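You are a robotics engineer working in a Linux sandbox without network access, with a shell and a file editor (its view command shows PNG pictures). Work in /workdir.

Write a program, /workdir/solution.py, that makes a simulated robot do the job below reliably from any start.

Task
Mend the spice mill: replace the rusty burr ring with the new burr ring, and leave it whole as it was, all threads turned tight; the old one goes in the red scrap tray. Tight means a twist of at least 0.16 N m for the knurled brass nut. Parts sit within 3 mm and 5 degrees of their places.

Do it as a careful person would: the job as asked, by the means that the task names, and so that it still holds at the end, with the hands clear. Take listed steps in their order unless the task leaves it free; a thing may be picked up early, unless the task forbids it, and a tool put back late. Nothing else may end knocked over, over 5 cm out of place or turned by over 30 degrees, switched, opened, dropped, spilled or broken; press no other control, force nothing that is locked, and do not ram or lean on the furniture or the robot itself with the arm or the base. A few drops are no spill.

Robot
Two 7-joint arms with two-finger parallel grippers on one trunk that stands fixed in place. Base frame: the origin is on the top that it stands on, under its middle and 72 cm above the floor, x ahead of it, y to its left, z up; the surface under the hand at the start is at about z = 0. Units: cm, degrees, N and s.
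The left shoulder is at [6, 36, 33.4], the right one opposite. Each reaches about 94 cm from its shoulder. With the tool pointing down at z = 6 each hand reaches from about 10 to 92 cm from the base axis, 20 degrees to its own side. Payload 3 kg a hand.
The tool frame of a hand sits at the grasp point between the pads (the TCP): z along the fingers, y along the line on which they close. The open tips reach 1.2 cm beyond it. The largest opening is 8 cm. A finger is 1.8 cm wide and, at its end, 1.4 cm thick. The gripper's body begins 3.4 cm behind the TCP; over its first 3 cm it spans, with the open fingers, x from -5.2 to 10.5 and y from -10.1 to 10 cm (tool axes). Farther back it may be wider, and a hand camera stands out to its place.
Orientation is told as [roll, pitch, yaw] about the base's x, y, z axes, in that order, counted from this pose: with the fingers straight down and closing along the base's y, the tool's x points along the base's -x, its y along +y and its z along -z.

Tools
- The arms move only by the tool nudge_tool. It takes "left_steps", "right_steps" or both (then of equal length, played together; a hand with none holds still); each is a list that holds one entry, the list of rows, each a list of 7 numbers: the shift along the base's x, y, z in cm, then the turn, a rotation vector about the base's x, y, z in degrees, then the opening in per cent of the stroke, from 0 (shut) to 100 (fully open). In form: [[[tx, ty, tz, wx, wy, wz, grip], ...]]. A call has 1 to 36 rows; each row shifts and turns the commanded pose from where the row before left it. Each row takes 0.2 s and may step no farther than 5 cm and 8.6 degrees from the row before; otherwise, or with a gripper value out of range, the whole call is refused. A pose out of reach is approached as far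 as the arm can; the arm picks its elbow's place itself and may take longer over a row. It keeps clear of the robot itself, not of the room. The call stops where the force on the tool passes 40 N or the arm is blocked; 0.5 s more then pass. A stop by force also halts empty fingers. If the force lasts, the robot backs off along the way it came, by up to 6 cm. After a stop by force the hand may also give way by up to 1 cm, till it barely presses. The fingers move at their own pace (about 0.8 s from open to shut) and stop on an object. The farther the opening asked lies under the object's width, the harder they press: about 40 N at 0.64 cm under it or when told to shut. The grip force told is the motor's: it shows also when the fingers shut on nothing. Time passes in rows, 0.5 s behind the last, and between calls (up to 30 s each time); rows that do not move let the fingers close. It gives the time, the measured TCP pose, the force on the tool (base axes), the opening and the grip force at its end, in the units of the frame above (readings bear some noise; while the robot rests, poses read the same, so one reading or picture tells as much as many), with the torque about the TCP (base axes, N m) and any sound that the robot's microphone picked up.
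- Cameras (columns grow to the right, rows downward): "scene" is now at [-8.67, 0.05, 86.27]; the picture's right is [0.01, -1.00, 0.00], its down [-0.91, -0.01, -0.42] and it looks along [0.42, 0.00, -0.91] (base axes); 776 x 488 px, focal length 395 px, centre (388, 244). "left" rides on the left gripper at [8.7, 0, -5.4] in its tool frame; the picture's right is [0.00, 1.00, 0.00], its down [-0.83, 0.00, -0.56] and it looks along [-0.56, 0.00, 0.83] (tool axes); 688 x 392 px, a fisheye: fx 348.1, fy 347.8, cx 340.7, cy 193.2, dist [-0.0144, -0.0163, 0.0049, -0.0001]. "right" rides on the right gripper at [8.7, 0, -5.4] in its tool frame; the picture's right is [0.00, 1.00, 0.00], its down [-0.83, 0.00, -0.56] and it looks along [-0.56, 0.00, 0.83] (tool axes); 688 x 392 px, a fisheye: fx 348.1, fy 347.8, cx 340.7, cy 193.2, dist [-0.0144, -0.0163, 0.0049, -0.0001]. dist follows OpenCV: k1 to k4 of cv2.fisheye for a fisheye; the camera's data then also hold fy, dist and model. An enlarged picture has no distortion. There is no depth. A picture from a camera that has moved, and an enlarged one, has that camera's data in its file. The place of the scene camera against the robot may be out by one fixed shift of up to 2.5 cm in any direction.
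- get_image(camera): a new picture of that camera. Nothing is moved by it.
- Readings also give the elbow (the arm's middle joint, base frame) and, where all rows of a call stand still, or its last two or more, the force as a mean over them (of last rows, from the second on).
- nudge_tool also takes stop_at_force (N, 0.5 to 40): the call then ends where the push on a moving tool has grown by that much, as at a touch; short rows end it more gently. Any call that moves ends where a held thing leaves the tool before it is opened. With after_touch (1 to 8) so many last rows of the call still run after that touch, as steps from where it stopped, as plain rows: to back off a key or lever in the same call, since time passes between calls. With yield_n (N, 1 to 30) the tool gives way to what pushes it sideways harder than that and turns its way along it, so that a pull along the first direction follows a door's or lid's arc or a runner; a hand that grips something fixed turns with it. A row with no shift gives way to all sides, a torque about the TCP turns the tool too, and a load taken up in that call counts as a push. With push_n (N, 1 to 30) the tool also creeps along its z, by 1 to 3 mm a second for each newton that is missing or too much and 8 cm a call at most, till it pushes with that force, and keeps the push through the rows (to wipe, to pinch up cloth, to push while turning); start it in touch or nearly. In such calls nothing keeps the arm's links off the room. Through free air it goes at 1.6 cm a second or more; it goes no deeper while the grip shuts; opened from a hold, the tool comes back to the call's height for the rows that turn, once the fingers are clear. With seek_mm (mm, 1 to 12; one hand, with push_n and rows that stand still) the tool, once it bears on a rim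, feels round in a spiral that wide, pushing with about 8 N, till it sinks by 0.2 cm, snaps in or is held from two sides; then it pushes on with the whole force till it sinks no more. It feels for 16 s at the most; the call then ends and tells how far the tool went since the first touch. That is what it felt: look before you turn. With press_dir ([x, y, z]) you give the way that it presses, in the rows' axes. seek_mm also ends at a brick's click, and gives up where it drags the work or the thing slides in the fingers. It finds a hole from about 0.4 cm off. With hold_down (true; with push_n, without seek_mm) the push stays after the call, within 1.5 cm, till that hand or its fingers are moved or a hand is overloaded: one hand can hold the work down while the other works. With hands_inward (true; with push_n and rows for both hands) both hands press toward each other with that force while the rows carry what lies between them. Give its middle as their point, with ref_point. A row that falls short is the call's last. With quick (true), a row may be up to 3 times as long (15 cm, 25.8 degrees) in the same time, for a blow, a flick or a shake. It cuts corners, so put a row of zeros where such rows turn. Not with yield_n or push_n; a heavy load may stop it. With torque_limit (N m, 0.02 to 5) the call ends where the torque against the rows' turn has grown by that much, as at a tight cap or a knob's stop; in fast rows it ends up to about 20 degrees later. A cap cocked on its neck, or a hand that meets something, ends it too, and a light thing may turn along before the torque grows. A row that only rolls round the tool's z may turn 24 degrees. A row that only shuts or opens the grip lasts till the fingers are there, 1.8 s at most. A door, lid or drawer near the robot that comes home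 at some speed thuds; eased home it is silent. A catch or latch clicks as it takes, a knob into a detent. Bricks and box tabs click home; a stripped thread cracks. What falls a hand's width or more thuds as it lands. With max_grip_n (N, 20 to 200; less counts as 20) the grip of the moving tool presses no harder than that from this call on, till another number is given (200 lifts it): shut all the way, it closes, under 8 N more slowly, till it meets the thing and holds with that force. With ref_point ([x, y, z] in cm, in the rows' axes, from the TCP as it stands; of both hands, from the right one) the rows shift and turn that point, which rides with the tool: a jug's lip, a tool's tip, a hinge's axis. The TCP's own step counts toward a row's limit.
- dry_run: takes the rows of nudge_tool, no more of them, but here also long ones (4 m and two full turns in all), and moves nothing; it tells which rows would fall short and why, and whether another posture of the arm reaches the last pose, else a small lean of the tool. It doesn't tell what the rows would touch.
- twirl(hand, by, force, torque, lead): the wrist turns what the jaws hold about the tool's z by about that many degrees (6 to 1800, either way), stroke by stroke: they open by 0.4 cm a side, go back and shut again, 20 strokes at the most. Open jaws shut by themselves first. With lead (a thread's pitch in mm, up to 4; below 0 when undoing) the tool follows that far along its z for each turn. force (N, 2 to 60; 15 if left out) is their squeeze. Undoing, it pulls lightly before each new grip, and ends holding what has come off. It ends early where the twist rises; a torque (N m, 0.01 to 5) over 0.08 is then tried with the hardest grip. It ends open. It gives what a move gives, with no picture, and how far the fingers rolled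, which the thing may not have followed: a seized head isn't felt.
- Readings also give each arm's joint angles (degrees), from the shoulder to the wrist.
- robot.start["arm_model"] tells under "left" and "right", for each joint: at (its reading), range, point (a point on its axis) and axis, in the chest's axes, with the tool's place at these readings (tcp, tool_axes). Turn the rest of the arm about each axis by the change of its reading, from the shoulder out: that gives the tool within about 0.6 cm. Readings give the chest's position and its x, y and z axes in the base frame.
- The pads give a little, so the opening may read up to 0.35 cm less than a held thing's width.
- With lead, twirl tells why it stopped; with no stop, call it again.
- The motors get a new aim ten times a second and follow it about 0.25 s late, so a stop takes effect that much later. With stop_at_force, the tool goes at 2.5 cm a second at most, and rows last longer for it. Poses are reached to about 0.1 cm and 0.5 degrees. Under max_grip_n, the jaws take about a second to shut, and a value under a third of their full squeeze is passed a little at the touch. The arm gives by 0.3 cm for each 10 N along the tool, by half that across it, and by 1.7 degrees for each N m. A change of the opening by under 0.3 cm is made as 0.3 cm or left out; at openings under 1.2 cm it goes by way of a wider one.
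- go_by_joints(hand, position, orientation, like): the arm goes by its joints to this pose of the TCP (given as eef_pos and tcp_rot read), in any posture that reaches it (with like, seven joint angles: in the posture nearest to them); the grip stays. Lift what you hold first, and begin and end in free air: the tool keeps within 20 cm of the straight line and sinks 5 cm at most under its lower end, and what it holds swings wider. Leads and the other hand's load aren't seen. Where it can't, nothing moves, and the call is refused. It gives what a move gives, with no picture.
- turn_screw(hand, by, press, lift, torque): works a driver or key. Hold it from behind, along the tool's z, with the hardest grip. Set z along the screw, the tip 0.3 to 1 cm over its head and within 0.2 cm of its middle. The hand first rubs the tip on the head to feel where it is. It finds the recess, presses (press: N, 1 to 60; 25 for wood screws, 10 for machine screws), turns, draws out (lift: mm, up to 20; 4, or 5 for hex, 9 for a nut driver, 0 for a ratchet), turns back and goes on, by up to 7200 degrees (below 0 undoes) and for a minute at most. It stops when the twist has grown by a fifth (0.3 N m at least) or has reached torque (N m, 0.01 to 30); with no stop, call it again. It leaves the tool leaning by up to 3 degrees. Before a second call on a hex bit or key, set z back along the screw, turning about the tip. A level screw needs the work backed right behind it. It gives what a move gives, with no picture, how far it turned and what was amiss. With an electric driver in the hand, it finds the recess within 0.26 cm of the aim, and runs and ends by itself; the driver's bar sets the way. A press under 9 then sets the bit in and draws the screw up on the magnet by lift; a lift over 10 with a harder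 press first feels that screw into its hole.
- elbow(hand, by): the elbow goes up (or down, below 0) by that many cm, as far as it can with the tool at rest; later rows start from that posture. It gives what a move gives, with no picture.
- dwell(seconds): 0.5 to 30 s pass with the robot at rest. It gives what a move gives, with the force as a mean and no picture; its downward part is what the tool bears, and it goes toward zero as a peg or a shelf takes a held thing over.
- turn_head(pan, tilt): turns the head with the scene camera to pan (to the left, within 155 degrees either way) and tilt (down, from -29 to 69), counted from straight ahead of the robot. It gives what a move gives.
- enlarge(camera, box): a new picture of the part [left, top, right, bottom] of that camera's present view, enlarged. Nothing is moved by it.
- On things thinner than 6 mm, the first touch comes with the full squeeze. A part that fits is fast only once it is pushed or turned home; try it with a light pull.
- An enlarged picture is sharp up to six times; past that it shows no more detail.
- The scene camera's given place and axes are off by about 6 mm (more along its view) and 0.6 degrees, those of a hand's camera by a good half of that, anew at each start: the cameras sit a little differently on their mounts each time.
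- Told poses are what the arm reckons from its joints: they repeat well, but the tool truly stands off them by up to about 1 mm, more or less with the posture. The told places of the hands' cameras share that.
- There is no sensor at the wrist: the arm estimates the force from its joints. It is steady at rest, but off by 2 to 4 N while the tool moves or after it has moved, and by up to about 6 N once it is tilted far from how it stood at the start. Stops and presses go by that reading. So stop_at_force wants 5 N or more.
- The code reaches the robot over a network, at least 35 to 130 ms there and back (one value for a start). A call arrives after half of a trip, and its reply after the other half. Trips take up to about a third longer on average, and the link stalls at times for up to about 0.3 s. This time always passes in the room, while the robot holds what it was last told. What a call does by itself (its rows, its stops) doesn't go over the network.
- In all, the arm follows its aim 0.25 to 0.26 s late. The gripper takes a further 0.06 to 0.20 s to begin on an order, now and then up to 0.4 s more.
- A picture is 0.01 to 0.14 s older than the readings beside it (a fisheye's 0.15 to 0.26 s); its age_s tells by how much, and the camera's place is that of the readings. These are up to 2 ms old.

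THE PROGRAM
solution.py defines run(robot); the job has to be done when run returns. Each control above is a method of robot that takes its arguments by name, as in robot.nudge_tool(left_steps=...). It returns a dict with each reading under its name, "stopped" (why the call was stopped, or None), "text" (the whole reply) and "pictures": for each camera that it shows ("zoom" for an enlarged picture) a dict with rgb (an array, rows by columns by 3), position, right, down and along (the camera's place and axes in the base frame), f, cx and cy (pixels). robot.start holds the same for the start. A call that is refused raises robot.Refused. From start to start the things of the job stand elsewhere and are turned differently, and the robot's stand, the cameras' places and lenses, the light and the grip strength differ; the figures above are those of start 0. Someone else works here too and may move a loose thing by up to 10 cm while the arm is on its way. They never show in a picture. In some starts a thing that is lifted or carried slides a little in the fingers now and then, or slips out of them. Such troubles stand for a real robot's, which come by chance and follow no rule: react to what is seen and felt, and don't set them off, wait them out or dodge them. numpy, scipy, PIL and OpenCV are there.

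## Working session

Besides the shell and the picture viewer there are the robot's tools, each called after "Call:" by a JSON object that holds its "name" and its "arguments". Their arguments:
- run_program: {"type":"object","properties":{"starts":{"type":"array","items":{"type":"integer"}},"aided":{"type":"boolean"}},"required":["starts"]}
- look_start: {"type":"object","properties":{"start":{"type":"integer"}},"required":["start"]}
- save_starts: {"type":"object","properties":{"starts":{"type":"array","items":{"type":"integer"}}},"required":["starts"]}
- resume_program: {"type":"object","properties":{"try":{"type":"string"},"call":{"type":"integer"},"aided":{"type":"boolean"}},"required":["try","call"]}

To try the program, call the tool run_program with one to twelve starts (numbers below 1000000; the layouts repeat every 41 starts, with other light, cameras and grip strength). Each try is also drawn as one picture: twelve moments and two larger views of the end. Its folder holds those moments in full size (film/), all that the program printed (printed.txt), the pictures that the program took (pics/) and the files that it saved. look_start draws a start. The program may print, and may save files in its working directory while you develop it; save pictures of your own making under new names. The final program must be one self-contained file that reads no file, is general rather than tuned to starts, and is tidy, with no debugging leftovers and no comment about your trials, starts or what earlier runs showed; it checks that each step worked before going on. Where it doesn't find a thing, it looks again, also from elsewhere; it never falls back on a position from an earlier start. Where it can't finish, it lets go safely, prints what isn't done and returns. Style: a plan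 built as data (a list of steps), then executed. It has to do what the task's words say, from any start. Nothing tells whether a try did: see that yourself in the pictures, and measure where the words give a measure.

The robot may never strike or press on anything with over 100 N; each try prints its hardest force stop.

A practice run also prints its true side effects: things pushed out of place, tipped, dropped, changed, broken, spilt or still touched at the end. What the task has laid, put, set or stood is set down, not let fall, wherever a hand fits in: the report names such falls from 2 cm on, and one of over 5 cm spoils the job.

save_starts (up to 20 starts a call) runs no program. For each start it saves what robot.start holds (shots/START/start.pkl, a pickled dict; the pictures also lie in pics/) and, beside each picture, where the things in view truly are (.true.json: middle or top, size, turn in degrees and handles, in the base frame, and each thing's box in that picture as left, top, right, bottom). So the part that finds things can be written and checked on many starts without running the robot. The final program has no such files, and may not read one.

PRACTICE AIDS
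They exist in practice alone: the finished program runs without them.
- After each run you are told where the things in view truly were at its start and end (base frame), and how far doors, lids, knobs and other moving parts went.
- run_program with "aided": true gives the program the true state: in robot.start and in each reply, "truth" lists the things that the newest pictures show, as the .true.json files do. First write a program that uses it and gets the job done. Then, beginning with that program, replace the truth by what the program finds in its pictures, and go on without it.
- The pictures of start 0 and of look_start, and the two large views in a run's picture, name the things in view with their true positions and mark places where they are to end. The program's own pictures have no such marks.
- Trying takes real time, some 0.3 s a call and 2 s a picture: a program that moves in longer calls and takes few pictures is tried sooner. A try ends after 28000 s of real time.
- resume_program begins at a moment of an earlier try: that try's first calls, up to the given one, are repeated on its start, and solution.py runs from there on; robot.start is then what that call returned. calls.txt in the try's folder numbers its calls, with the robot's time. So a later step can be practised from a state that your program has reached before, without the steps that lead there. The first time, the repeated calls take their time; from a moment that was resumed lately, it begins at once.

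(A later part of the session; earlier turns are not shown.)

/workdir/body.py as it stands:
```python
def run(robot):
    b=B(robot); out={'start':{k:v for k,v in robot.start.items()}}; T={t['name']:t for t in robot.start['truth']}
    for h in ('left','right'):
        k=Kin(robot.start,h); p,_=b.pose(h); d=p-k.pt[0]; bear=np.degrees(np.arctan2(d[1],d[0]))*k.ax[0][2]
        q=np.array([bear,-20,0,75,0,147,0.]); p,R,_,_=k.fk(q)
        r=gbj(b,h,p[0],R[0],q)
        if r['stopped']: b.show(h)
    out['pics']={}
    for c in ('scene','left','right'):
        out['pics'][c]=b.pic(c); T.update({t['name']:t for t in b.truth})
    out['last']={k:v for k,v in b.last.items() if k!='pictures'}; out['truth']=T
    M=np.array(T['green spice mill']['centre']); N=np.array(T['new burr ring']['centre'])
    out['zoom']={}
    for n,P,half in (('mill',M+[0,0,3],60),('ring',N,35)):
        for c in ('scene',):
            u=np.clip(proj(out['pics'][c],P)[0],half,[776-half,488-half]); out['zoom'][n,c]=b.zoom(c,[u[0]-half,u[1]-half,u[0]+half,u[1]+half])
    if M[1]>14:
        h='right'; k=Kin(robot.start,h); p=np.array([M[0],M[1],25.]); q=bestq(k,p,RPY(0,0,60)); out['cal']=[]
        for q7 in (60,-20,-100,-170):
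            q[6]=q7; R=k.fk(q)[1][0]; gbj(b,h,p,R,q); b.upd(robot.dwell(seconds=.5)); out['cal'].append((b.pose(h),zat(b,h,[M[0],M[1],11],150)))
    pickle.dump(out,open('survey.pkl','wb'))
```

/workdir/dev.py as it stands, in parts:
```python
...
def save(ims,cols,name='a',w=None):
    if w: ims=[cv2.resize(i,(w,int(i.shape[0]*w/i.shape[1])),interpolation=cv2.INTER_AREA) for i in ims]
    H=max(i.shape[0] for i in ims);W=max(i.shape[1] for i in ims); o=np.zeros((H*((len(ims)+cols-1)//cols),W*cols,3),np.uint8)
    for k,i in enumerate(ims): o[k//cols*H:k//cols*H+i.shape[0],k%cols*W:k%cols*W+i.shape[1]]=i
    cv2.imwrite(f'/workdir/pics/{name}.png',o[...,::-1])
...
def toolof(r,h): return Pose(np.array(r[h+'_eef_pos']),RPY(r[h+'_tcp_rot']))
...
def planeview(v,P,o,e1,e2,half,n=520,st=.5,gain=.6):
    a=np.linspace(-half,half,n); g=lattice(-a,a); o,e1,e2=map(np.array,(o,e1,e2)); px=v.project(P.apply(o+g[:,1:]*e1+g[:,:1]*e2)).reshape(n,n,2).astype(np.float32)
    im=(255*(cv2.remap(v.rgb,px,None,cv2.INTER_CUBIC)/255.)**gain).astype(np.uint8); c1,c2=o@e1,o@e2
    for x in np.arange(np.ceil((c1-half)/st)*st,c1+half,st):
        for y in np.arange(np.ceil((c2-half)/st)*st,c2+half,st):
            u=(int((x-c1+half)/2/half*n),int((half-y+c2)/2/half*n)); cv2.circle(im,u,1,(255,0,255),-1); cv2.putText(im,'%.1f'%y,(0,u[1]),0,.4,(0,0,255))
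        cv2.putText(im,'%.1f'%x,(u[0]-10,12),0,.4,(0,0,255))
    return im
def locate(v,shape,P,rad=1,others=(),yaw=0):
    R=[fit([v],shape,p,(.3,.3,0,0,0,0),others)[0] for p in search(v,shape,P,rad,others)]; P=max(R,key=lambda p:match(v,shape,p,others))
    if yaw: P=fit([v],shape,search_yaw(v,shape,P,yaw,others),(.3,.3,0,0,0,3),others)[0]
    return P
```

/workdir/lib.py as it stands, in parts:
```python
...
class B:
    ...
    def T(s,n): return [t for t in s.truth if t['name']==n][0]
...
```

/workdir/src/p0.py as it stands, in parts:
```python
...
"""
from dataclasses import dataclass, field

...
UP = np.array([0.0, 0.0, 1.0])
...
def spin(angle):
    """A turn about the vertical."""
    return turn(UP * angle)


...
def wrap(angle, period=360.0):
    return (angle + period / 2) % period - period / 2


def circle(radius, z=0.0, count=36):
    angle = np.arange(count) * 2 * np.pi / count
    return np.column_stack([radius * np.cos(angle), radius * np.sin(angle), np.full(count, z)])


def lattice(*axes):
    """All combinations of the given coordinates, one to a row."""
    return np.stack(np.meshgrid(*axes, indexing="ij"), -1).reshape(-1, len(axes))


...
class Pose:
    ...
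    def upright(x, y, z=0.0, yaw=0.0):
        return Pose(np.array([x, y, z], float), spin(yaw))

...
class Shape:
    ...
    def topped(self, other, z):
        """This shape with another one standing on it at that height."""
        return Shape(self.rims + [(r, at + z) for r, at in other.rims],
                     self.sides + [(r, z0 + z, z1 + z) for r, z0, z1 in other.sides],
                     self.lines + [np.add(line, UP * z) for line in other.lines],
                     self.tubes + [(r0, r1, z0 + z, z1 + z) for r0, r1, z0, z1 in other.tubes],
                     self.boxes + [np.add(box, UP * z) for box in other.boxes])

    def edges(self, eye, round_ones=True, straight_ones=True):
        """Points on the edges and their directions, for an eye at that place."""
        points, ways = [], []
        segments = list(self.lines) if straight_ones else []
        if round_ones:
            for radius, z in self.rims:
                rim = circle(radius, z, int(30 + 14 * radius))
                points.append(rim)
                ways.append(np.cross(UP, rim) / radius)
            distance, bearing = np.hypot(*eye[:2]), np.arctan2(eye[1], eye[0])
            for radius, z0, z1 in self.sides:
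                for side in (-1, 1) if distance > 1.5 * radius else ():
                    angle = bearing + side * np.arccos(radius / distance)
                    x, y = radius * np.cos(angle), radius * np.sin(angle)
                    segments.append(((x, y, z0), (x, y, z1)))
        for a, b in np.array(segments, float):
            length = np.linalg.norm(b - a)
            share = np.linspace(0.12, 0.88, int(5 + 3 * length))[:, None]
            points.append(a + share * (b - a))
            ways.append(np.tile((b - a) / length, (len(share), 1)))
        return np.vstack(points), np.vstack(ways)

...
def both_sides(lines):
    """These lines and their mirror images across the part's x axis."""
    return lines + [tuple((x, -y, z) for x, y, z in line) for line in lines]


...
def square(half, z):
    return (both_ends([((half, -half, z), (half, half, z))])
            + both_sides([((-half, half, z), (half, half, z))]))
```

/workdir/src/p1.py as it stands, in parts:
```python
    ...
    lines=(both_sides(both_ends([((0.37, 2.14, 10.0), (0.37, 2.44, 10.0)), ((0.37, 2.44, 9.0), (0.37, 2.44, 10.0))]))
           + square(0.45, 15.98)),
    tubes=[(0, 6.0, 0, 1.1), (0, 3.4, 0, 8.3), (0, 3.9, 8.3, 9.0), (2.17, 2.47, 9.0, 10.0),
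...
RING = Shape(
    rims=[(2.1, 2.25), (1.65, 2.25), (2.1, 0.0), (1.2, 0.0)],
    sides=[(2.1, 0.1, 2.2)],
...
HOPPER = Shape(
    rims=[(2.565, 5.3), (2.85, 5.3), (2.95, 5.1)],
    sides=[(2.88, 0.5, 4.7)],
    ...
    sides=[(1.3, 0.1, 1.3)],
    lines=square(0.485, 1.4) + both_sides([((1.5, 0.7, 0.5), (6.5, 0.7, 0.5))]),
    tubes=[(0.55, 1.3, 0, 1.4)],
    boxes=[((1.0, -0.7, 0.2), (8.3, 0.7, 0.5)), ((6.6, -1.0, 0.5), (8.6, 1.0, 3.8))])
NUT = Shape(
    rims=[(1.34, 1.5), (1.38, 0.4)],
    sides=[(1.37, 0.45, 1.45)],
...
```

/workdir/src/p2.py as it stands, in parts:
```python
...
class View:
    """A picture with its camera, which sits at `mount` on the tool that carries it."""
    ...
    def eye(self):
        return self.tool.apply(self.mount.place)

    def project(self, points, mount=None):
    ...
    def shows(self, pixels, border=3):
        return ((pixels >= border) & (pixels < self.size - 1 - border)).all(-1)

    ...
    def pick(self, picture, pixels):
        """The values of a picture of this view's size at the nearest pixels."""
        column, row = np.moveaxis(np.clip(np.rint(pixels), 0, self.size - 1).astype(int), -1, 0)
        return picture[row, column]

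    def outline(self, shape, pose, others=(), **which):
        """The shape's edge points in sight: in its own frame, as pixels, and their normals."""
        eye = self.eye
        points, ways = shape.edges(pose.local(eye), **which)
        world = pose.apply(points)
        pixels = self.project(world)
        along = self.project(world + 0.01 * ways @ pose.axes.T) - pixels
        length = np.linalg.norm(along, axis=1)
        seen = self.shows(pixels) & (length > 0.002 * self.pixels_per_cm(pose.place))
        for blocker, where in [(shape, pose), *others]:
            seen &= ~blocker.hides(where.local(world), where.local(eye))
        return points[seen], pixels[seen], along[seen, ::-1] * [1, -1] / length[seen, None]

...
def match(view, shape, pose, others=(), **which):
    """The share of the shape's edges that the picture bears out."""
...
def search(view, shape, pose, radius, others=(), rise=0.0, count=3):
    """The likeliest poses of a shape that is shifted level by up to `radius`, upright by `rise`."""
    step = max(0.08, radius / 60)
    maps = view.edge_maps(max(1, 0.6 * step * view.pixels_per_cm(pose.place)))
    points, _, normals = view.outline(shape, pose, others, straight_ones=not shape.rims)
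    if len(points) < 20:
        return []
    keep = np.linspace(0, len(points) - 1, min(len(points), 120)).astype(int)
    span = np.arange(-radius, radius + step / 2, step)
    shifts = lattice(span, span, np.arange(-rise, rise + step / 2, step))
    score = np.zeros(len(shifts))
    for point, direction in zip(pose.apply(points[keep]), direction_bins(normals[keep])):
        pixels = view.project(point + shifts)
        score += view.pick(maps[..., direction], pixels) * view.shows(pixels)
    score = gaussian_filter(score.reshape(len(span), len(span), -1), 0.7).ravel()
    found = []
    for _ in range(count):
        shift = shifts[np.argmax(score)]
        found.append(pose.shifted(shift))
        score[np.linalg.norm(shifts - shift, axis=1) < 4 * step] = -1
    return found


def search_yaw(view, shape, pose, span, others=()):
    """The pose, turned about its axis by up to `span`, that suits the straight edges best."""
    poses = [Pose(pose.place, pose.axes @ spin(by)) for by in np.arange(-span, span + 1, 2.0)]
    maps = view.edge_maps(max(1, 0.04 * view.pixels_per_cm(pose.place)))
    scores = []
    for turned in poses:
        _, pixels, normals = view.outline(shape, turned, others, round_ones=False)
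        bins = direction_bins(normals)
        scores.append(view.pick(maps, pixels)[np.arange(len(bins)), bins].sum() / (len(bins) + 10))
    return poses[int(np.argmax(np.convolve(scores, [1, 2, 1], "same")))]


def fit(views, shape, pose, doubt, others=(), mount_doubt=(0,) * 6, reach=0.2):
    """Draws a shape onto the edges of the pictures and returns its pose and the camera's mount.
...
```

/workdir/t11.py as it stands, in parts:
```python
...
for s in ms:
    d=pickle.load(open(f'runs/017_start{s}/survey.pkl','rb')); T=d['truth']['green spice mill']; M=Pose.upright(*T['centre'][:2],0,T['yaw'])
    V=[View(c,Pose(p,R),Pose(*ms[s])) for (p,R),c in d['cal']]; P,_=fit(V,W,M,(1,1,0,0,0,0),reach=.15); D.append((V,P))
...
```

```bash
cd /workdir && python - <<'EOF'
s=open('src/p1.py').read()
s=s.replace("((1.5, 0.7, 0.5), (6.5, 0.7, 0.5))","((1.5, 0.62, 0.42), (6.5, 0.62, 0.42))").replace("((1.0, -0.7, 0.2), (8.3, 0.7, 0.5))","((1.0, -0.62, 0.1), (8.3, 0.62, 0.42))")
s=s.replace("square(0.485, 1.4)","square(0.48, 1.4)")
s=s.replace("           + square(0.45, 15.98)),","           + both_sides([((3.7, 0.91, 5.48), (5.3, 0.91, 4.28))]) + square(0.45, 15.98)),")
s=s.replace("(2.565, 5.3), (2.85, 5.3), (2.95, 5.1)","(2.56, 5.28), (2.85, 5.3), (2.95, 5.08)").replace("(1.34, 1.5), (1.38, 0.4)","(1.335, 1.48), (1.39, 0.41)").replace("(1.65, 2.25), (2.1, 0.0)","(1.66, 2.25), (2.1, 0.0)")
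open('src/p1.py','w').write(s)
EOF
cat > t12.py <<'EOF'
exec(open('dev.py').read())
import glob
R=[]
for f in sorted(glob.glob('runs/017_*/survey.pkl')+glob.glob('runs/014_*/survey.pkl'))+[f'shots/{i}/start.pkl' for i in range(40)]:
    d=pickle.load(open(f,'rb')); pics=d.get('pics') or {'scene':d['pictures']['scene']}
    for n,c in pics.items():
        a=cv2.blur(c['rgb'].astype(np.float32),(3,3))+8; u=np.log(a[...,0]/a[...,2]); g=np.log(a[...,1]/a[...,2])
        v=View(c); px=v.project(lattice(np.arange(5,45.),np.arange(-45,25.),[0])); px=px[v.shows(px)]; uu=v.pick(u,px); gg=v.pick(g,px)
        w=(uu>.35)&(uu<1.4)&(gg/np.maximum(uu,.01)>.45); ref=np.median(uu[w]); neutral=u[(u<ref-.3)&(u>-.1)&(a[...,1]>70)]
        R.append([ref,*np.percentile(uu[w],[2,98]),*np.percentile((gg/np.maximum(uu,.01))[w],[2,50,98]),*np.percentile(neutral,[10,50,90,97])])
R=np.array(R); print('ref lo hi | g2 g50 g98 | neutral 10 50 90 97'); print(np.percentile(R,[0,10,50,90,100],axis=0)); print(np.percentile(R[:,1]/R[:,0],[0,50,100]),np.percentile(R[:,8]/R[:,0],[0,50,100]))
EOF
python t12.py
```

```text
ref lo hi | g2 g50 g98 | neutral 10 50 90 97
[[ 0.472  0.369  0.61   0.526  0.622  0.649 -0.093 -0.053 -0.006  0.047]
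 [ 0.553  0.393  0.714  0.57   0.649  0.682 -0.042 -0.01   0.073  0.104]
 [ 0.655  0.478  0.822  0.606  0.677  0.711  0.011  0.055  0.142  0.188]
 [ 0.759  0.529  0.908  0.647  0.711  0.747  0.076  0.142  0.253  0.312]
 [ 0.81   0.593  0.99   0.695  0.757  0.806  0.151  0.207  0.325  0.393]]
[0.586 0.725 0.844] [-0.014  0.214  0.401]
```

```bash
cd /workdir && cat >> src/p2.py <<'EOF'
def locate(view, shape, guess, radius, others=(), yaw_span=0):
    """The pose of an upright shape near the guess, and how well the picture bears it out."""
    best = 0.0, guess
    for pose in search(view, shape, guess, radius, others):
        pose, _ = fit([view], shape.round(), pose, (0.3, 0.3, 0.1, 0, 0, 0), others, reach=0.25)
        best = max(best, (match(view, shape.round(), pose, others), pose), key=lambda result: result[0])
    quality, pose = best
    if yaw_span and quality:
        pose = search_yaw(view, shape, pose, yaw_span, others)
        pose, _ = fit([view], shape, pose, (0.2, 0.2, 0.1, 0, 0, 3), others, reach=0.12)
    return pose, quality


# ------------------------------------------------- the table, seen from above

CELL = 0.5
MAP_X, MAP_Y = np.arange(-50, 120, CELL), np.arange(-125, 115, CELL)
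MAP = lattice(MAP_X, MAP_Y, [0.0]).reshape(len(MAP_X), len(MAP_Y), 3)
UNSEEN, OTHER, WOOD, GREEN, RED = range(5)
TRAY_HALF, TRAY_HEIGHT, TRAY_FLOOR = np.array([5.5, 6.5]), 2.5, 0.4
LEAFLET_HALF, LEAFLET_HEIGHT = np.array([21.0, 9.65]), 26.5


def colours(view):
    """Sorts the pixels by colour, judged against the table's wood in the same picture."""
    red, green, blue = np.moveaxis(view.tone, -1, 0)
    warmth, redness = red - blue, red - green
    likely = (warmth > 0.3) & (warmth < 1.1) & (redness > 0.05) & (redness < 0.5 * warmth)
    if likely.mean() < 0.02:
        return np.full(red.shape, OTHER)
    warmth, redness = warmth - np.median(warmth[likely]), redness - np.median(redness[likely])
    return np.select([(warmth > -0.26) & (warmth < 0.35) & (np.abs(redness) < 0.17),
                      (redness < -0.33) & (green > blue - 0.03), redness > 0.65], [WOOD, GREEN, RED], OTHER)


class Overhead:
    """The colours of one picture, laid out on level maps."""

    def __init__(self, view):
        self.view, self.colours, self.levels = view, colours(view), {}

    def at(self, z):
        if z not in self.levels:
            pixels = self.view.project(MAP + UP * z)
            self.levels[z] = np.where(self.view.shows(pixels), self.view.pick(self.colours, pixels), UNSEEN)
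        return self.levels[z]


def share(layer, points):
    """For each cell of a map: its mean over the points, counted from that cell."""
    cells = np.rint(points[:, :2] / CELL).astype(int)
    middle = np.abs(cells).max()
    kernel = np.zeros((2 * middle + 1,) * 2, np.float32)
    np.add.at(kernel, tuple((cells + middle).T), 1 / len(cells))
    return cv2.filter2D(layer.astype(np.float32), -1, kernel, borderType=cv2.BORDER_CONSTANT)


def annulus(inner, outer):
    return np.vstack([circle(radius) for radius in np.linspace(inner, outer, 4)])


def frame(half):
    """Points along a rectangle."""
    run = np.linspace(-1, 1, 15)
    return np.vstack([lattice(run, [-1, 1], [0]), lattice([-1, 1], run, [0])]) * [*half, 0]


def peak(score):
    """The best score of a map and its place."""
    cell = np.unravel_index(np.argmax(score), score.shape)
    return float(score[cell]), MAP[cell]


def bare_table(overheads):
    """The cells in which some picture shows the table's wood."""
    wood = np.any([overhead.at(0) == WOOD for overhead in overheads], 0).astype(np.uint8)
    wood = cv2.morphologyEx(cv2.medianBlur(wood, 3), cv2.MORPH_OPEN, np.ones((5, 5)))
    _, labels, stats, _ = cv2.connectedComponentsWithStats(wood)
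    return (wood > 0) & (stats[labels, cv2.CC_STAT_AREA] * CELL ** 2 > 300)


def table_sides(bare):
    """The table's four sides as (outward direction, distance from the origin), nearest first."""
    corners = cv2.boxPoints(cv2.minAreaRect(MAP[bare][:, :2].astype(np.float32)))
    outward = (corners + np.roll(corners, 1, 0)) / 2 - corners.mean(0)
    outward /= np.linalg.norm(outward, axis=1)[:, None]
    return sorted(((np.array([*way, 0.0]), float(way @ corner)) for way, corner in zip(outward, corners)),
                  key=lambda side: side[0][0])


def spot_leaflet(overheads, bare, inside):
    """The leaflet stands like a tent: no picture shows wood through it, some show wood at its foot."""
    heights = (1.0, 9.0, 17.0, 25.0)
    solid = [~np.any([overhead.at(z) == WOOD for overhead in overheads], 0) for z in heights]
    length, depth = LEAFLET_HALF
    run = np.linspace(0.7 - length, length - 0.7, 30)
    foot = np.vstack([lattice(run, [-depth - 1.2], [0]), lattice([-length - 1.5, length + 1.5], np.linspace(-depth, 0, 8), [0])])
    best = 0.0, None
    for yaw in np.arange(-180, 1, 3.0):
        score = share(bare, foot @ spin(yaw).T)
        for z, layer in zip(heights, solid):
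            face = lattice(run, [0.5 - depth * (1 - z / LEAFLET_HEIGHT)], [0])
            score += share(layer & inside, face @ spin(yaw).T) * (0.7 if z == heights[0] else 0.1)
        value, place = peak(score)
        if value > best[0]:
            best = value, Pose(place, spin(yaw))
    return best[1] if best[0] > 1.5 else None


def spot_tray(overhead, near=None):
    """How well the picture shows the red tray, and where."""
    layer = overhead.at(TRAY_HEIGHT - 1)
    red = (layer == RED).astype(float) - (layer == WOOD)
    allowed = True if near is None else np.linalg.norm(MAP - near, axis=-1) < 14
    best = 0.0, None
    for yaw in np.arange(-90, 90, 5.0):
        within = np.vstack([frame(TRAY_HALF - 0.6), frame(TRAY_HALF / 2)]) @ spin(yaw).T
        score = share(red, within) - 0.7 * share(red, frame(TRAY_HALF + 1.2) @ spin(yaw).T)
        value, place = peak(score * allowed * (share(layer == RED, within) > 0.15) / 1.7)
        if value > best[0]:
            best = value, Pose(place, spin(yaw))
    return best


def spot_mill(overhead, bare):
    """For each cell: how much it looks like the mill's green foot on the wood."""
    return share(overhead.at(1) == GREEN, annulus(4.2, 5.6)) * share(bare, annulus(7.5, 9))


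def spot_ring(overhead, bare):
    """For each cell: how much it looks like a small grey thing on the wood."""
    layer = overhead.at(2)
    score = share(layer == OTHER, annulus(0.9, 1.9)) * share(layer == WOOD, annulus(3.0, 4.0)) ** 2
    return score * (1 - 0.8 * share(bare, annulus(0.3, 1.9)) ** 4)


EOF
python - <<'EOF'
s=open('/workdir/src/p0.py').read()
s=s.replace("from dataclasses import dataclass, field","from dataclasses import dataclass, field, replace")
s=s.replace('''    def edges(self, eye, round_ones=True, straight_ones=True):
        """Points on the edges and their directions, for an eye at that place."""
        points, ways = [], []
        segments = list(self.lines) if straight_ones else []
        if round_ones:
            for radius, z in self.rims:
                rim = circle(radius, z, int(30 + 14 * radius))
                points.append(rim)
                ways.append(np.cross(UP, rim) / radius)
            distance, bearing = np.hypot(*eye[:2]), np.arctan2(eye[1], eye[0])
            for radius, z0, z1 in self.sides:
                for side in (-1, 1) if distance > 1.5 * radius else ():
                    angle = bearing + side * np.arccos(radius / distance)
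                    x, y = radius * np.cos(angle), radius * np.sin(angle)
                    segments.append(((x, y, z0), (x, y, z1)))
''','''    def round(self):
        """Only what looks the same however the shape is turned."""
        return replace(self, lines=[], boxes=[])

    def straight(self):
        return replace(self, rims=[], sides=[])

    def edges(self, eye):
        """Points on the edges and their directions, for an eye at that place."""
        points, ways, segments = [], [], list(self.lines)
        for radius, z in self.rims:
            rim = circle(radius, z, int(30 + 14 * radius))
            points.append(rim)
            ways.append(np.cross(UP, rim) / radius)
        distance, bearing = np.hypot(*eye[:2]), np.arctan2(eye[1], eye[0])
        for radius, z0, z1 in self.sides:
            for side in (-1, 1) if distance > 1.5 * radius else ():
                angle = bearing + side * np.arccos(radius / distance)
                x, y = radius * np.cos(angle), radius * np.sin(angle)
                segments.append(((x, y, z0), (x, y, z1)))
''')
open('/workdir/src/p0.py','w').write(s)
s=open('/workdir/src/p2.py').read()
s=s.replace(", **which","").replace("view.outline(shape, pose, others, straight_ones=not shape.rims)","view.outline(shape, pose, others)").replace("view.outline(shape, turned, others, round_ones=False)","view.outline(shape.straight(), turned, others)")
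s=s.replace("for pose in search(view, shape, guess, radius, others):","for pose in search(view, shape.round(), guess, radius, others):")
open('/workdir/src/p2.py','w').write(s)
s=open('/workdir/dev.py').read(); s=s[:s.index('def locate')]; open('/workdir/dev.py','w').write(s)
EOF
cat > t13.py <<'EOF'
exec(open('dev.py').read())
W=MILL.topped(HOPPER,9).topped(CRANK,14.8).topped(NUT,16.2); ims=[]
for f in sorted(glob.glob('runs/017_*/survey.pkl')):
    d=pickle.load(open(f,'rb')); s=int(f.split('start')[1].split('/')[0]); T=d['truth']; t=time.time()
    V=[View(d['pics']['scene'])]+[View(d['pics'][h],toolof(d['last'],h)) for h in ('left','right')]; O=[Overhead(v) for v in V]
    bare=bare_table(O); sides=table_sides(bare); inside=np.all([MAP@w<x+1 for w,x in sides],0)
    L=spot_leaflet(O,bare,inside); e=lambda p,n,k='centre':np.round(p[:2]-T[n][k][:2],1).tolist()
    print(s,[(round(np.degrees(np.arctan2(w[1],w[0]))),round(x)) for w,x in sides],'leaf',L and (e(L.place,'leaflet'),round(wrap(L.yaw-T['leaflet']['yaw']))),
      'tray',[(round(q,2),e(p.place,'scrap','top'),round(wrap(p.yaw-T['scrap']['yaw'],180))) for q,p in map(spot_tray,O) if p])
    ms=[peak(spot_mill(o,bare)) for o in O]; rs=[peak(spot_ring(o,bare)) for o in O]
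    P,q=locate(View(d['zoom']['mill','scene']),W,Pose(ms[0][1]),3,yaw_span=180); Q,q2=locate(View(d['zoom']['ring','scene']),RING,Pose.upright(*T['new burr ring']['centre'][:2]),3,yaw_span=90)
    print('     mill',[(round(q,2),e(p,'green spice mill')) for q,p in ms],'|',round(q,2),round(wrap(P.yaw-T['green spice mill']['yaw'])),'ring',[(round(q,2),e(p,'new burr ring')) for q,p in rs],'|',round(q2,2),round(wrap(Q.yaw-T['new burr ring']['yaw'],180)),round(time.time()-t,1))
    ims.append(np.repeat(bare[::-1,::-1,None],3,2).astype(np.uint8)*200+np.uint8(inside[::-1,::-1,None]*np.array([50,0,0])))
save(ims,4,w=330)
EOF
python t13.py | sed 's/np.float64//g'
```

```text
0 [(180, 7), (-90, 64), (90, 76), (0, 78)] leaf ([0.3, 0.7], 3) tray [(0.98, [0.4, 0.9], 0), (0.91, [0.4, 0.4], -5), (0.89, [-0.6, 0.4], 0)]
     mill [(0.63, [1.0, 1.0]), (0.49, [0.5, -0.5]), (0.54, [-0.5, 0.5])] | 0.62 1 ring [(0.32, [20.0, 13.2]), (0.42, [-3.5, 31.2]), (0.32, [20.0, 12.2])] | 0.65 0 5.6
42 [(180, 11), (-90, 60), (90, 80), (0, 76)] leaf ([1.5, 0.1], -1) tray [(0.96, [1.3, 0.7], -2), (0.81, [0.3, -0.3], -2), (0.56, [0.3, -0.8], 3)]
     mill [(0.52, [1.5, 0.7]), (0.51, [0.0, -0.8]), (0.49, [0.5, -0.3])] | 0.68 1 ring [(0.33, [41.2, -2.9]), (0.35, [40.2, 35.6]), (0.32, [10.7, -25.4])] | 0.62 0 5.5
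43 [(-135, 28), (135, 41), (-45, 101), (45, 59)] leaf ([0.5, 0.9], -1) tray [(0.93, [0.6, -0.6], -4), (0.73, [0.6, -1.1], -4), (0.86, [0.6, 0.4], -4)]
     mill [(0.6, [0.2, -0.4]), (0.54, [0.7, -1.9]), (0.39, [0.2, 0.6])] | 0.7 0 ring [(0.39, [-52.2, 13.1]), (0.54, [-55.7, 18.6]), (0.33, [-10.2, 14.1])] | 0.55 0 5.3
46 [(180, 12), (90, 79), (-90, 63), (0, 73)] leaf ([1.3, -0.4], 0) tray [(0.96, [0.0, -1.4], -1), (0.91, [0.5, -0.9], -1), (0.78, [0.0, -1.4], -1)]
     mill [(0.44, [0.2, -0.9]), (0.49, [-0.3, -0.9]), (0.4, [0.7, -0.9])] | 0.64 1 ring [(0.3, [42.9, 28.1]), (0.4, [43.4, 28.6]), (0.45, [-0.1, -0.9])] | 0.68 1 5.5
49 [(180, 7), (-90, 96), (90, 45), (0, 78)] leaf ([1.3, -0.2], -1) tray [(0.72, [0.6, 0.9], 1), (0.36, [0.1, -1.1], 86), (0.74, [0.1, -0.1], 1)]
     mill [(0.6, [1.6, 0.3]), (0.54, [0.1, -1.2]), (0.45, [0.6, 0.3])] | 0.59 0 ring [(0.37, [30.4, 24.9]), (0.36, [29.9, 24.4]), (0.38, [33.9, -14.6])] | 0.54 -2 5.5
50 [(180, 8), (-90, 55), (90, 86), (0, 78)] leaf ([0.2, 0.2], -3) tray [(0.96, [-1.3, 0.6], -2), (0.93, [0.2, 0.1], 3), (0.73, [-0.3, 0.6], -2)]
     mill [(0.61, [-0.9, 0.2]), (0.58, [0.6, -0.3]), (0.47, [0.1, 1.7])] | 0.63 -2 ring [(0.31, [15.9, 15.8]), (0.39, [16.9, 10.3]), (0.36, [29.4, 23.3])] | 0.65 58 5.5
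51 [(180, 6), (-90, 85), (90, 57), (0, 78)] leaf ([0.2, 0.7], 1) tray [(0.37, [0.3, -1.0], 2), (0.37, [-0.2, -1.0], 12)]
     mill [(0.59, [1.2, -1.5]), (0.56, [0.2, -1.0]), (0.31, [0.7, 0.5])] | 0.65 -2 ring [(0.43, [18.4, 31.6]), (0.35, [18.4, 32.6]), (0.35, [3.9, 24.1])] | 0.71 0 5.5
55 [(135, 27), (-135, 44), (-45, 59), (45, 96)] leaf ([1.0, 0.3], 0) tray [(0.87, [1.2, 0.1], 2), (0.95, [0.2, 0.6], -3)]
     mill [(0.44, [1.1, -0.2]), (0.58, [0.1, -0.2]), (0.35, [-0.9, 0.3])] | 0.72 0 ring [(0.36, [55.3, 2.4]), (0.34, [54.3, 3.4]), (0.32, [26.8, -4.1])] | 0.77 0 5.4
59 [(135, 44), (-135, 27), (-45, 95), (45, 59)] leaf ([1.7, 0.2], -2) tray [(0.93, [0.8, 0.2], -2), (0.87, [0.3, 0.7], 3), (0.87, [0.8, 0.2], -2)]
     mill [(0.69, [1.4, 0.3]), (0.51, [0.4, -0.2]), (0.52, [0.4, 0.3])] | 0.69 0 ring [(0.38, [16.2, 21.7]), (0.35, [16.2, 22.7]), (0.33, [44.7, -4.8])] | 0.61 0 5.7
60 [(-180, 8), (90, 46), (-90, 94), (0, 80)] leaf ([1.0, -0.1], -1) tray [(0.25, [-0.3, 2.2], -87), (0.63, [-0.3, 0.2], 3)]
     mill [(0.65, [-1.2, 1.2]), (0.52, [-0.2, -0.3]), (0.53, [0.3, 0.7])] | 0.79 0 ring [(0.27, [16.2, 6.1]), (0.38, [24.7, 41.6]), (0.72, [0.2, 0.6])] | 0.09 -27 5.8
63 [(180, 8), (-90, 94), (90, 46), (0, 78)] leaf ([1.2, 0.4], -1) tray [(0.49, [-1.1, 0.4], 1), (0.29, [-1.1, -0.1], 81), (0.75, [-0.6, -0.1], 1)]
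     mill [(0.59, [-0.2, 0.6]), (0.53, [0.3, -0.9]), (0.43, [-0.7, 1.1])] | 0.67 0 ring [(0.29, [11.6, 40.0]), (0.38, [12.1, 39.5]), (0.39, [6.6, 1.0])] | 0.74 -74 5.9
66 [(-136, 28), (134, 34), (-46, 105), (44, 60)] leaf ([2.0, 1.4], -1) tray [(0.85, [-0.8, 1.6], 1), (0.84, [-0.3, -0.4], 1), (0.93, [-0.3, -0.9], -4)]
     mill [(0.52, [-0.2, 1.4]), (0.54, [-0.2, -0.6]), (0.4, [-0.2, -0.1])] | 0.76 1 ring [(0.32, [-10.0, 26.6]), (0.36, [-9.0, 26.1]), (0.3, [-10.5, -4.4])] | 0.7 -86 5.7
```

View /workdir/pics/a.png

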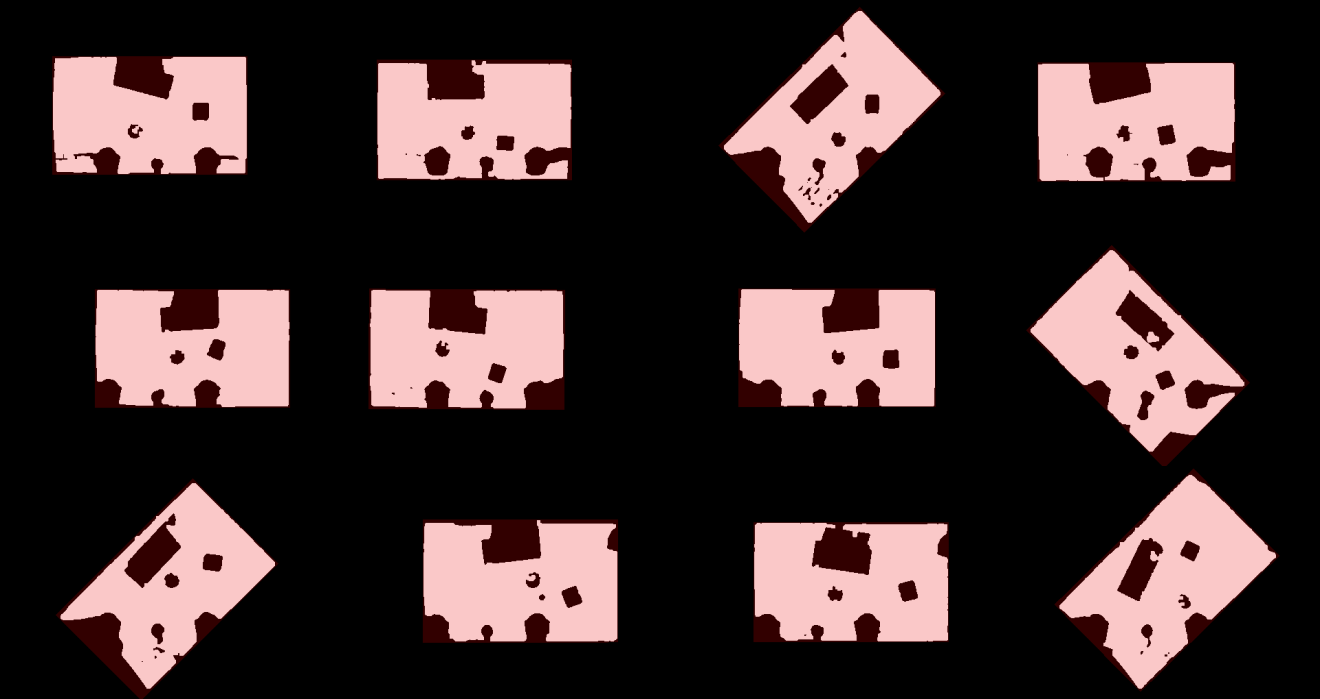

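```bash
cd /workdir && cat > t14.py <<'EOF'
exec(open('dev.py').read())
ims=[]; X,Y,Z=np.eye(3)
for f in sorted(glob.glob('runs/017_*/survey.pkl')):
    d=pickle.load(open(f,'rb')); T=d['truth']; P=Pose.upright(*T['new burr ring']['centre'][:2])
    for c in list(d['pics'].values())+[d['zoom']['ring','scene']]:
        ims.append(planeview(View(c),P,(0,0,2),X,Y,7,n=130,st=100,gain=1))
save(ims,12)
EOF
python t14.py
```

```text
(no output)
```

View /workdir/pics/a.png

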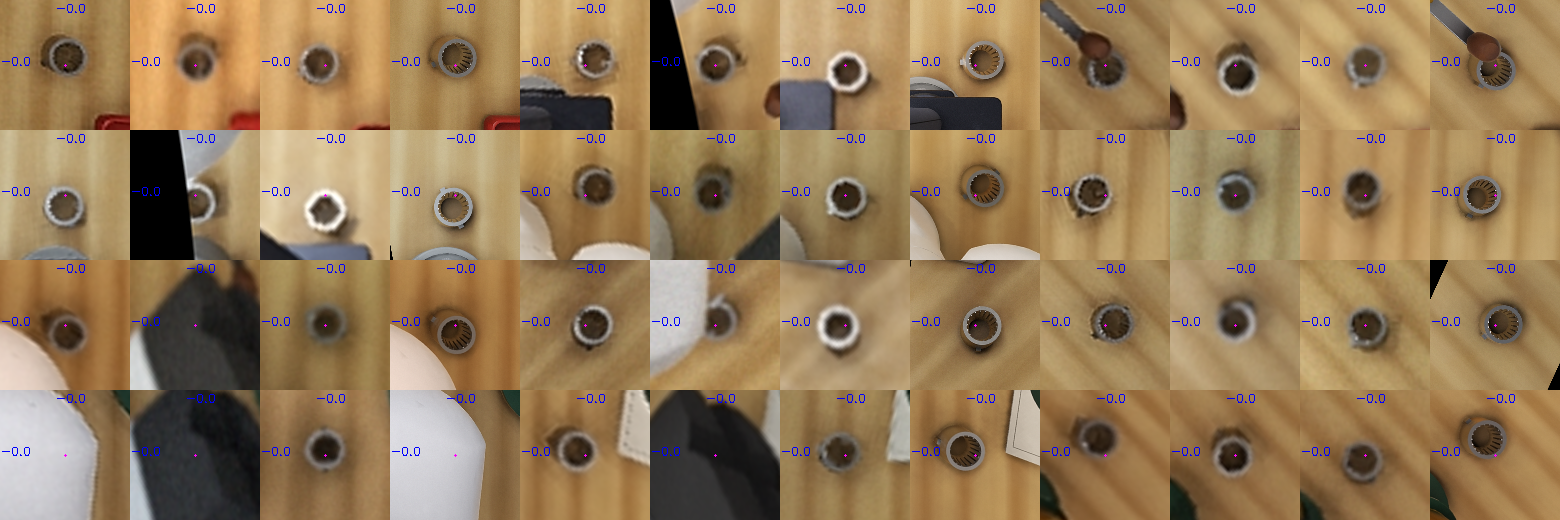

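```bash
cd /workdir && python - <<'EOF'
s=open('/workdir/src/p2.py').read()
a=s.index('def spot_ring')
s=s[:a]+'''def spot_ring(overhead, inside):
    """For each cell: how much it looks like a grey hoop with a darker middle, on the wood."""
    view, top = overhead.view, 2.2
    likely = inside & (share(overhead.at(top) == WOOD, annulus(3.0, 4.0)) > 0.5)
    middles, hoop, core = MAP[likely] + UP * top, 0, 0
    for way in circle(1, count=12):
        inner, rim, outer = (view.pick(view.tone, view.project(middles + r * way)) for r in (0.8, 1.85, 3.0))
        core += np.tanh((rim[:, 2] - inner[:, 2]) / 0.15) / 12
        hoop += np.tanh((outer[:, 0] - outer[:, 2] - rim[:, 0] + rim[:, 2]) / 0.15) / 12
    score = np.zeros(likely.shape)
    score[likely] = np.maximum(core, 0) * np.maximum(hoop, 0)
    return score


'''
open('/workdir/src/p2.py','w').write(s)
EOF
cat > t15.py <<'EOF'
exec(open('dev.py').read())
def ev(o,inside,N):
    sc=spot_ring(o,inside); near=np.linalg.norm(MAP-N,axis=-1)<3.5; return round(float(sc[near].max()),2),round(float(sc[~near].max()),2)
for f in sorted(glob.glob('runs/017_*/survey.pkl')):
    d=pickle.load(open(f,'rb')); s=int(f.split('start')[1].split('/')[0]); T=d['truth']; t=time.time()
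    V=[View(d['pics']['scene'])]+[View(d['pics'][h],toolof(d['last'],h)) for h in ('left','right')]; O=[Overhead(v) for v in V]
    bare=bare_table(O); sides=table_sides(bare); inside=np.all([MAP@w<x+1 for w,x in sides],0)
    print(s,[ev(o,inside,np.r_[T['new burr ring']['centre'][:2],0]) for o in O],round(time.time()-t,1))
out=[]
for s in range(40):
    d=pickle.load(open(f'shots/{s}/start.pkl','rb')); T={t['name']:t for t in json.load(open(f'shots/{s}/pics/000_scene.true.json'))['things']}
    o=Overhead(View(d['pictures']['scene'])); bare=bare_table([o]); inside=np.all([MAP@w<x+1 for w,x in table_sides(bare)],0)
    out.append((s,ev(o,inside,np.r_[T['new burr ring']['centre'][:2],0]),round(peak(spot_mill(o,bare))[0],2)) if 'new burr ring' in T else s)
print(out)
EOF
python t15.py
```

```text
0 [(0.94, 0.24), (0.94, 0.29), (0.98, 0.37)] 0.3
42 [(0.92, 0.43), (0.95, 0.3), (0.76, 0.33)] 0.3
43 [(0.8, 0.23), (0.97, 0.24), (0.94, 0.31)] 0.3
46 [(0.96, 0.39), (0.09, 0.42), (0.85, 0.27)] 0.3
49 [(0.91, 0.33), (0.91, 0.32), (0.94, 0.26)] 0.3
50 [(0.89, 0.25), (0.94, 0.28), (0.92, 0.4)] 0.3
51 [(0.94, 0.24), (0.0, 0.33), (0.96, 0.32)] 0.3
55 [(0.98, 0.32), (0.55, 0.32), (0.96, 0.39)] 0.3
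59 [(0.95, 0.26), (0.93, 0.24), (0.96, 0.32)] 0.3
60 [(0.0, 0.23), (0.0, 0.25), (0.99, 0.39)] 0.3
63 [(0.94, 0.34), (0.0, 0.3), (0.95, 0.32)] 0.3
66 [(0.92, 0.38), (0.95, 0.23), (0.95, 0.59)] 0.2
[(0, (0.93, 0.3), 0.56), (1, (0.94, 0.26), 0.46), (2, (0.86, 0.42), 0.55), (3, (0.97, 0.37), 0.61), (4, (0.92, 0.3), 0.53), (5, (0.93, 0.43), 0.42), (6, (0.88, 0.29), 0.52), (7, (0.92, 0.4), 0.53), (8, (0.95, 0.29), 0.52), (9, (0.97, 0.3), 0.63), (10, (0.91, 0.27), 0.59), (11, (0.93, 0.29), 0.55), (12, (0.96, 0.36), 0.57), (13, (0.64, 0.25), 0.57), (14, (0.91, 0.34), 0.4), (15, (0.97, 0.38), 0.53), (16, (0.96, 0.31), 0.57), (17, (0.97, 0.48), 0.58), (18, (0.9, 0.33), 0.56), (19, (0.0, 0.37), 0.55), (20, (0.96, 0.4), 0.43), (21, (0.94, 0.35), 0.5), (22, (0.96, 0.4), 0.54), (23, (0.92, 0.44), 0.5), (24, (0.9, 0.36), 0.53), (25, (0.96, 0.42), 0.51), (26, (0.91, 0.33), 0.57), (27, (0.93, 0.27), 0.52), (28, (0.88, 0.24), 0.58), (29, (0.91, 0.43), 0.59), (30, (0.92, 0.23), 0.46), (31, (0.95, 0.32), 0.58), (32, (0.93, 0.33), 0.55), (33, (0.96, 0.25), 0.49), (34, (0.96, 0.34), 0.57), (35, (0.97, 0.32), 0.58), (36, (0.93, 0.28), 0.53), (37, (0.96, 0.29), 0.56), (38, (0.96, 0.28), 0.47), (39, (0.95, 0.34), 0.51)]
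```

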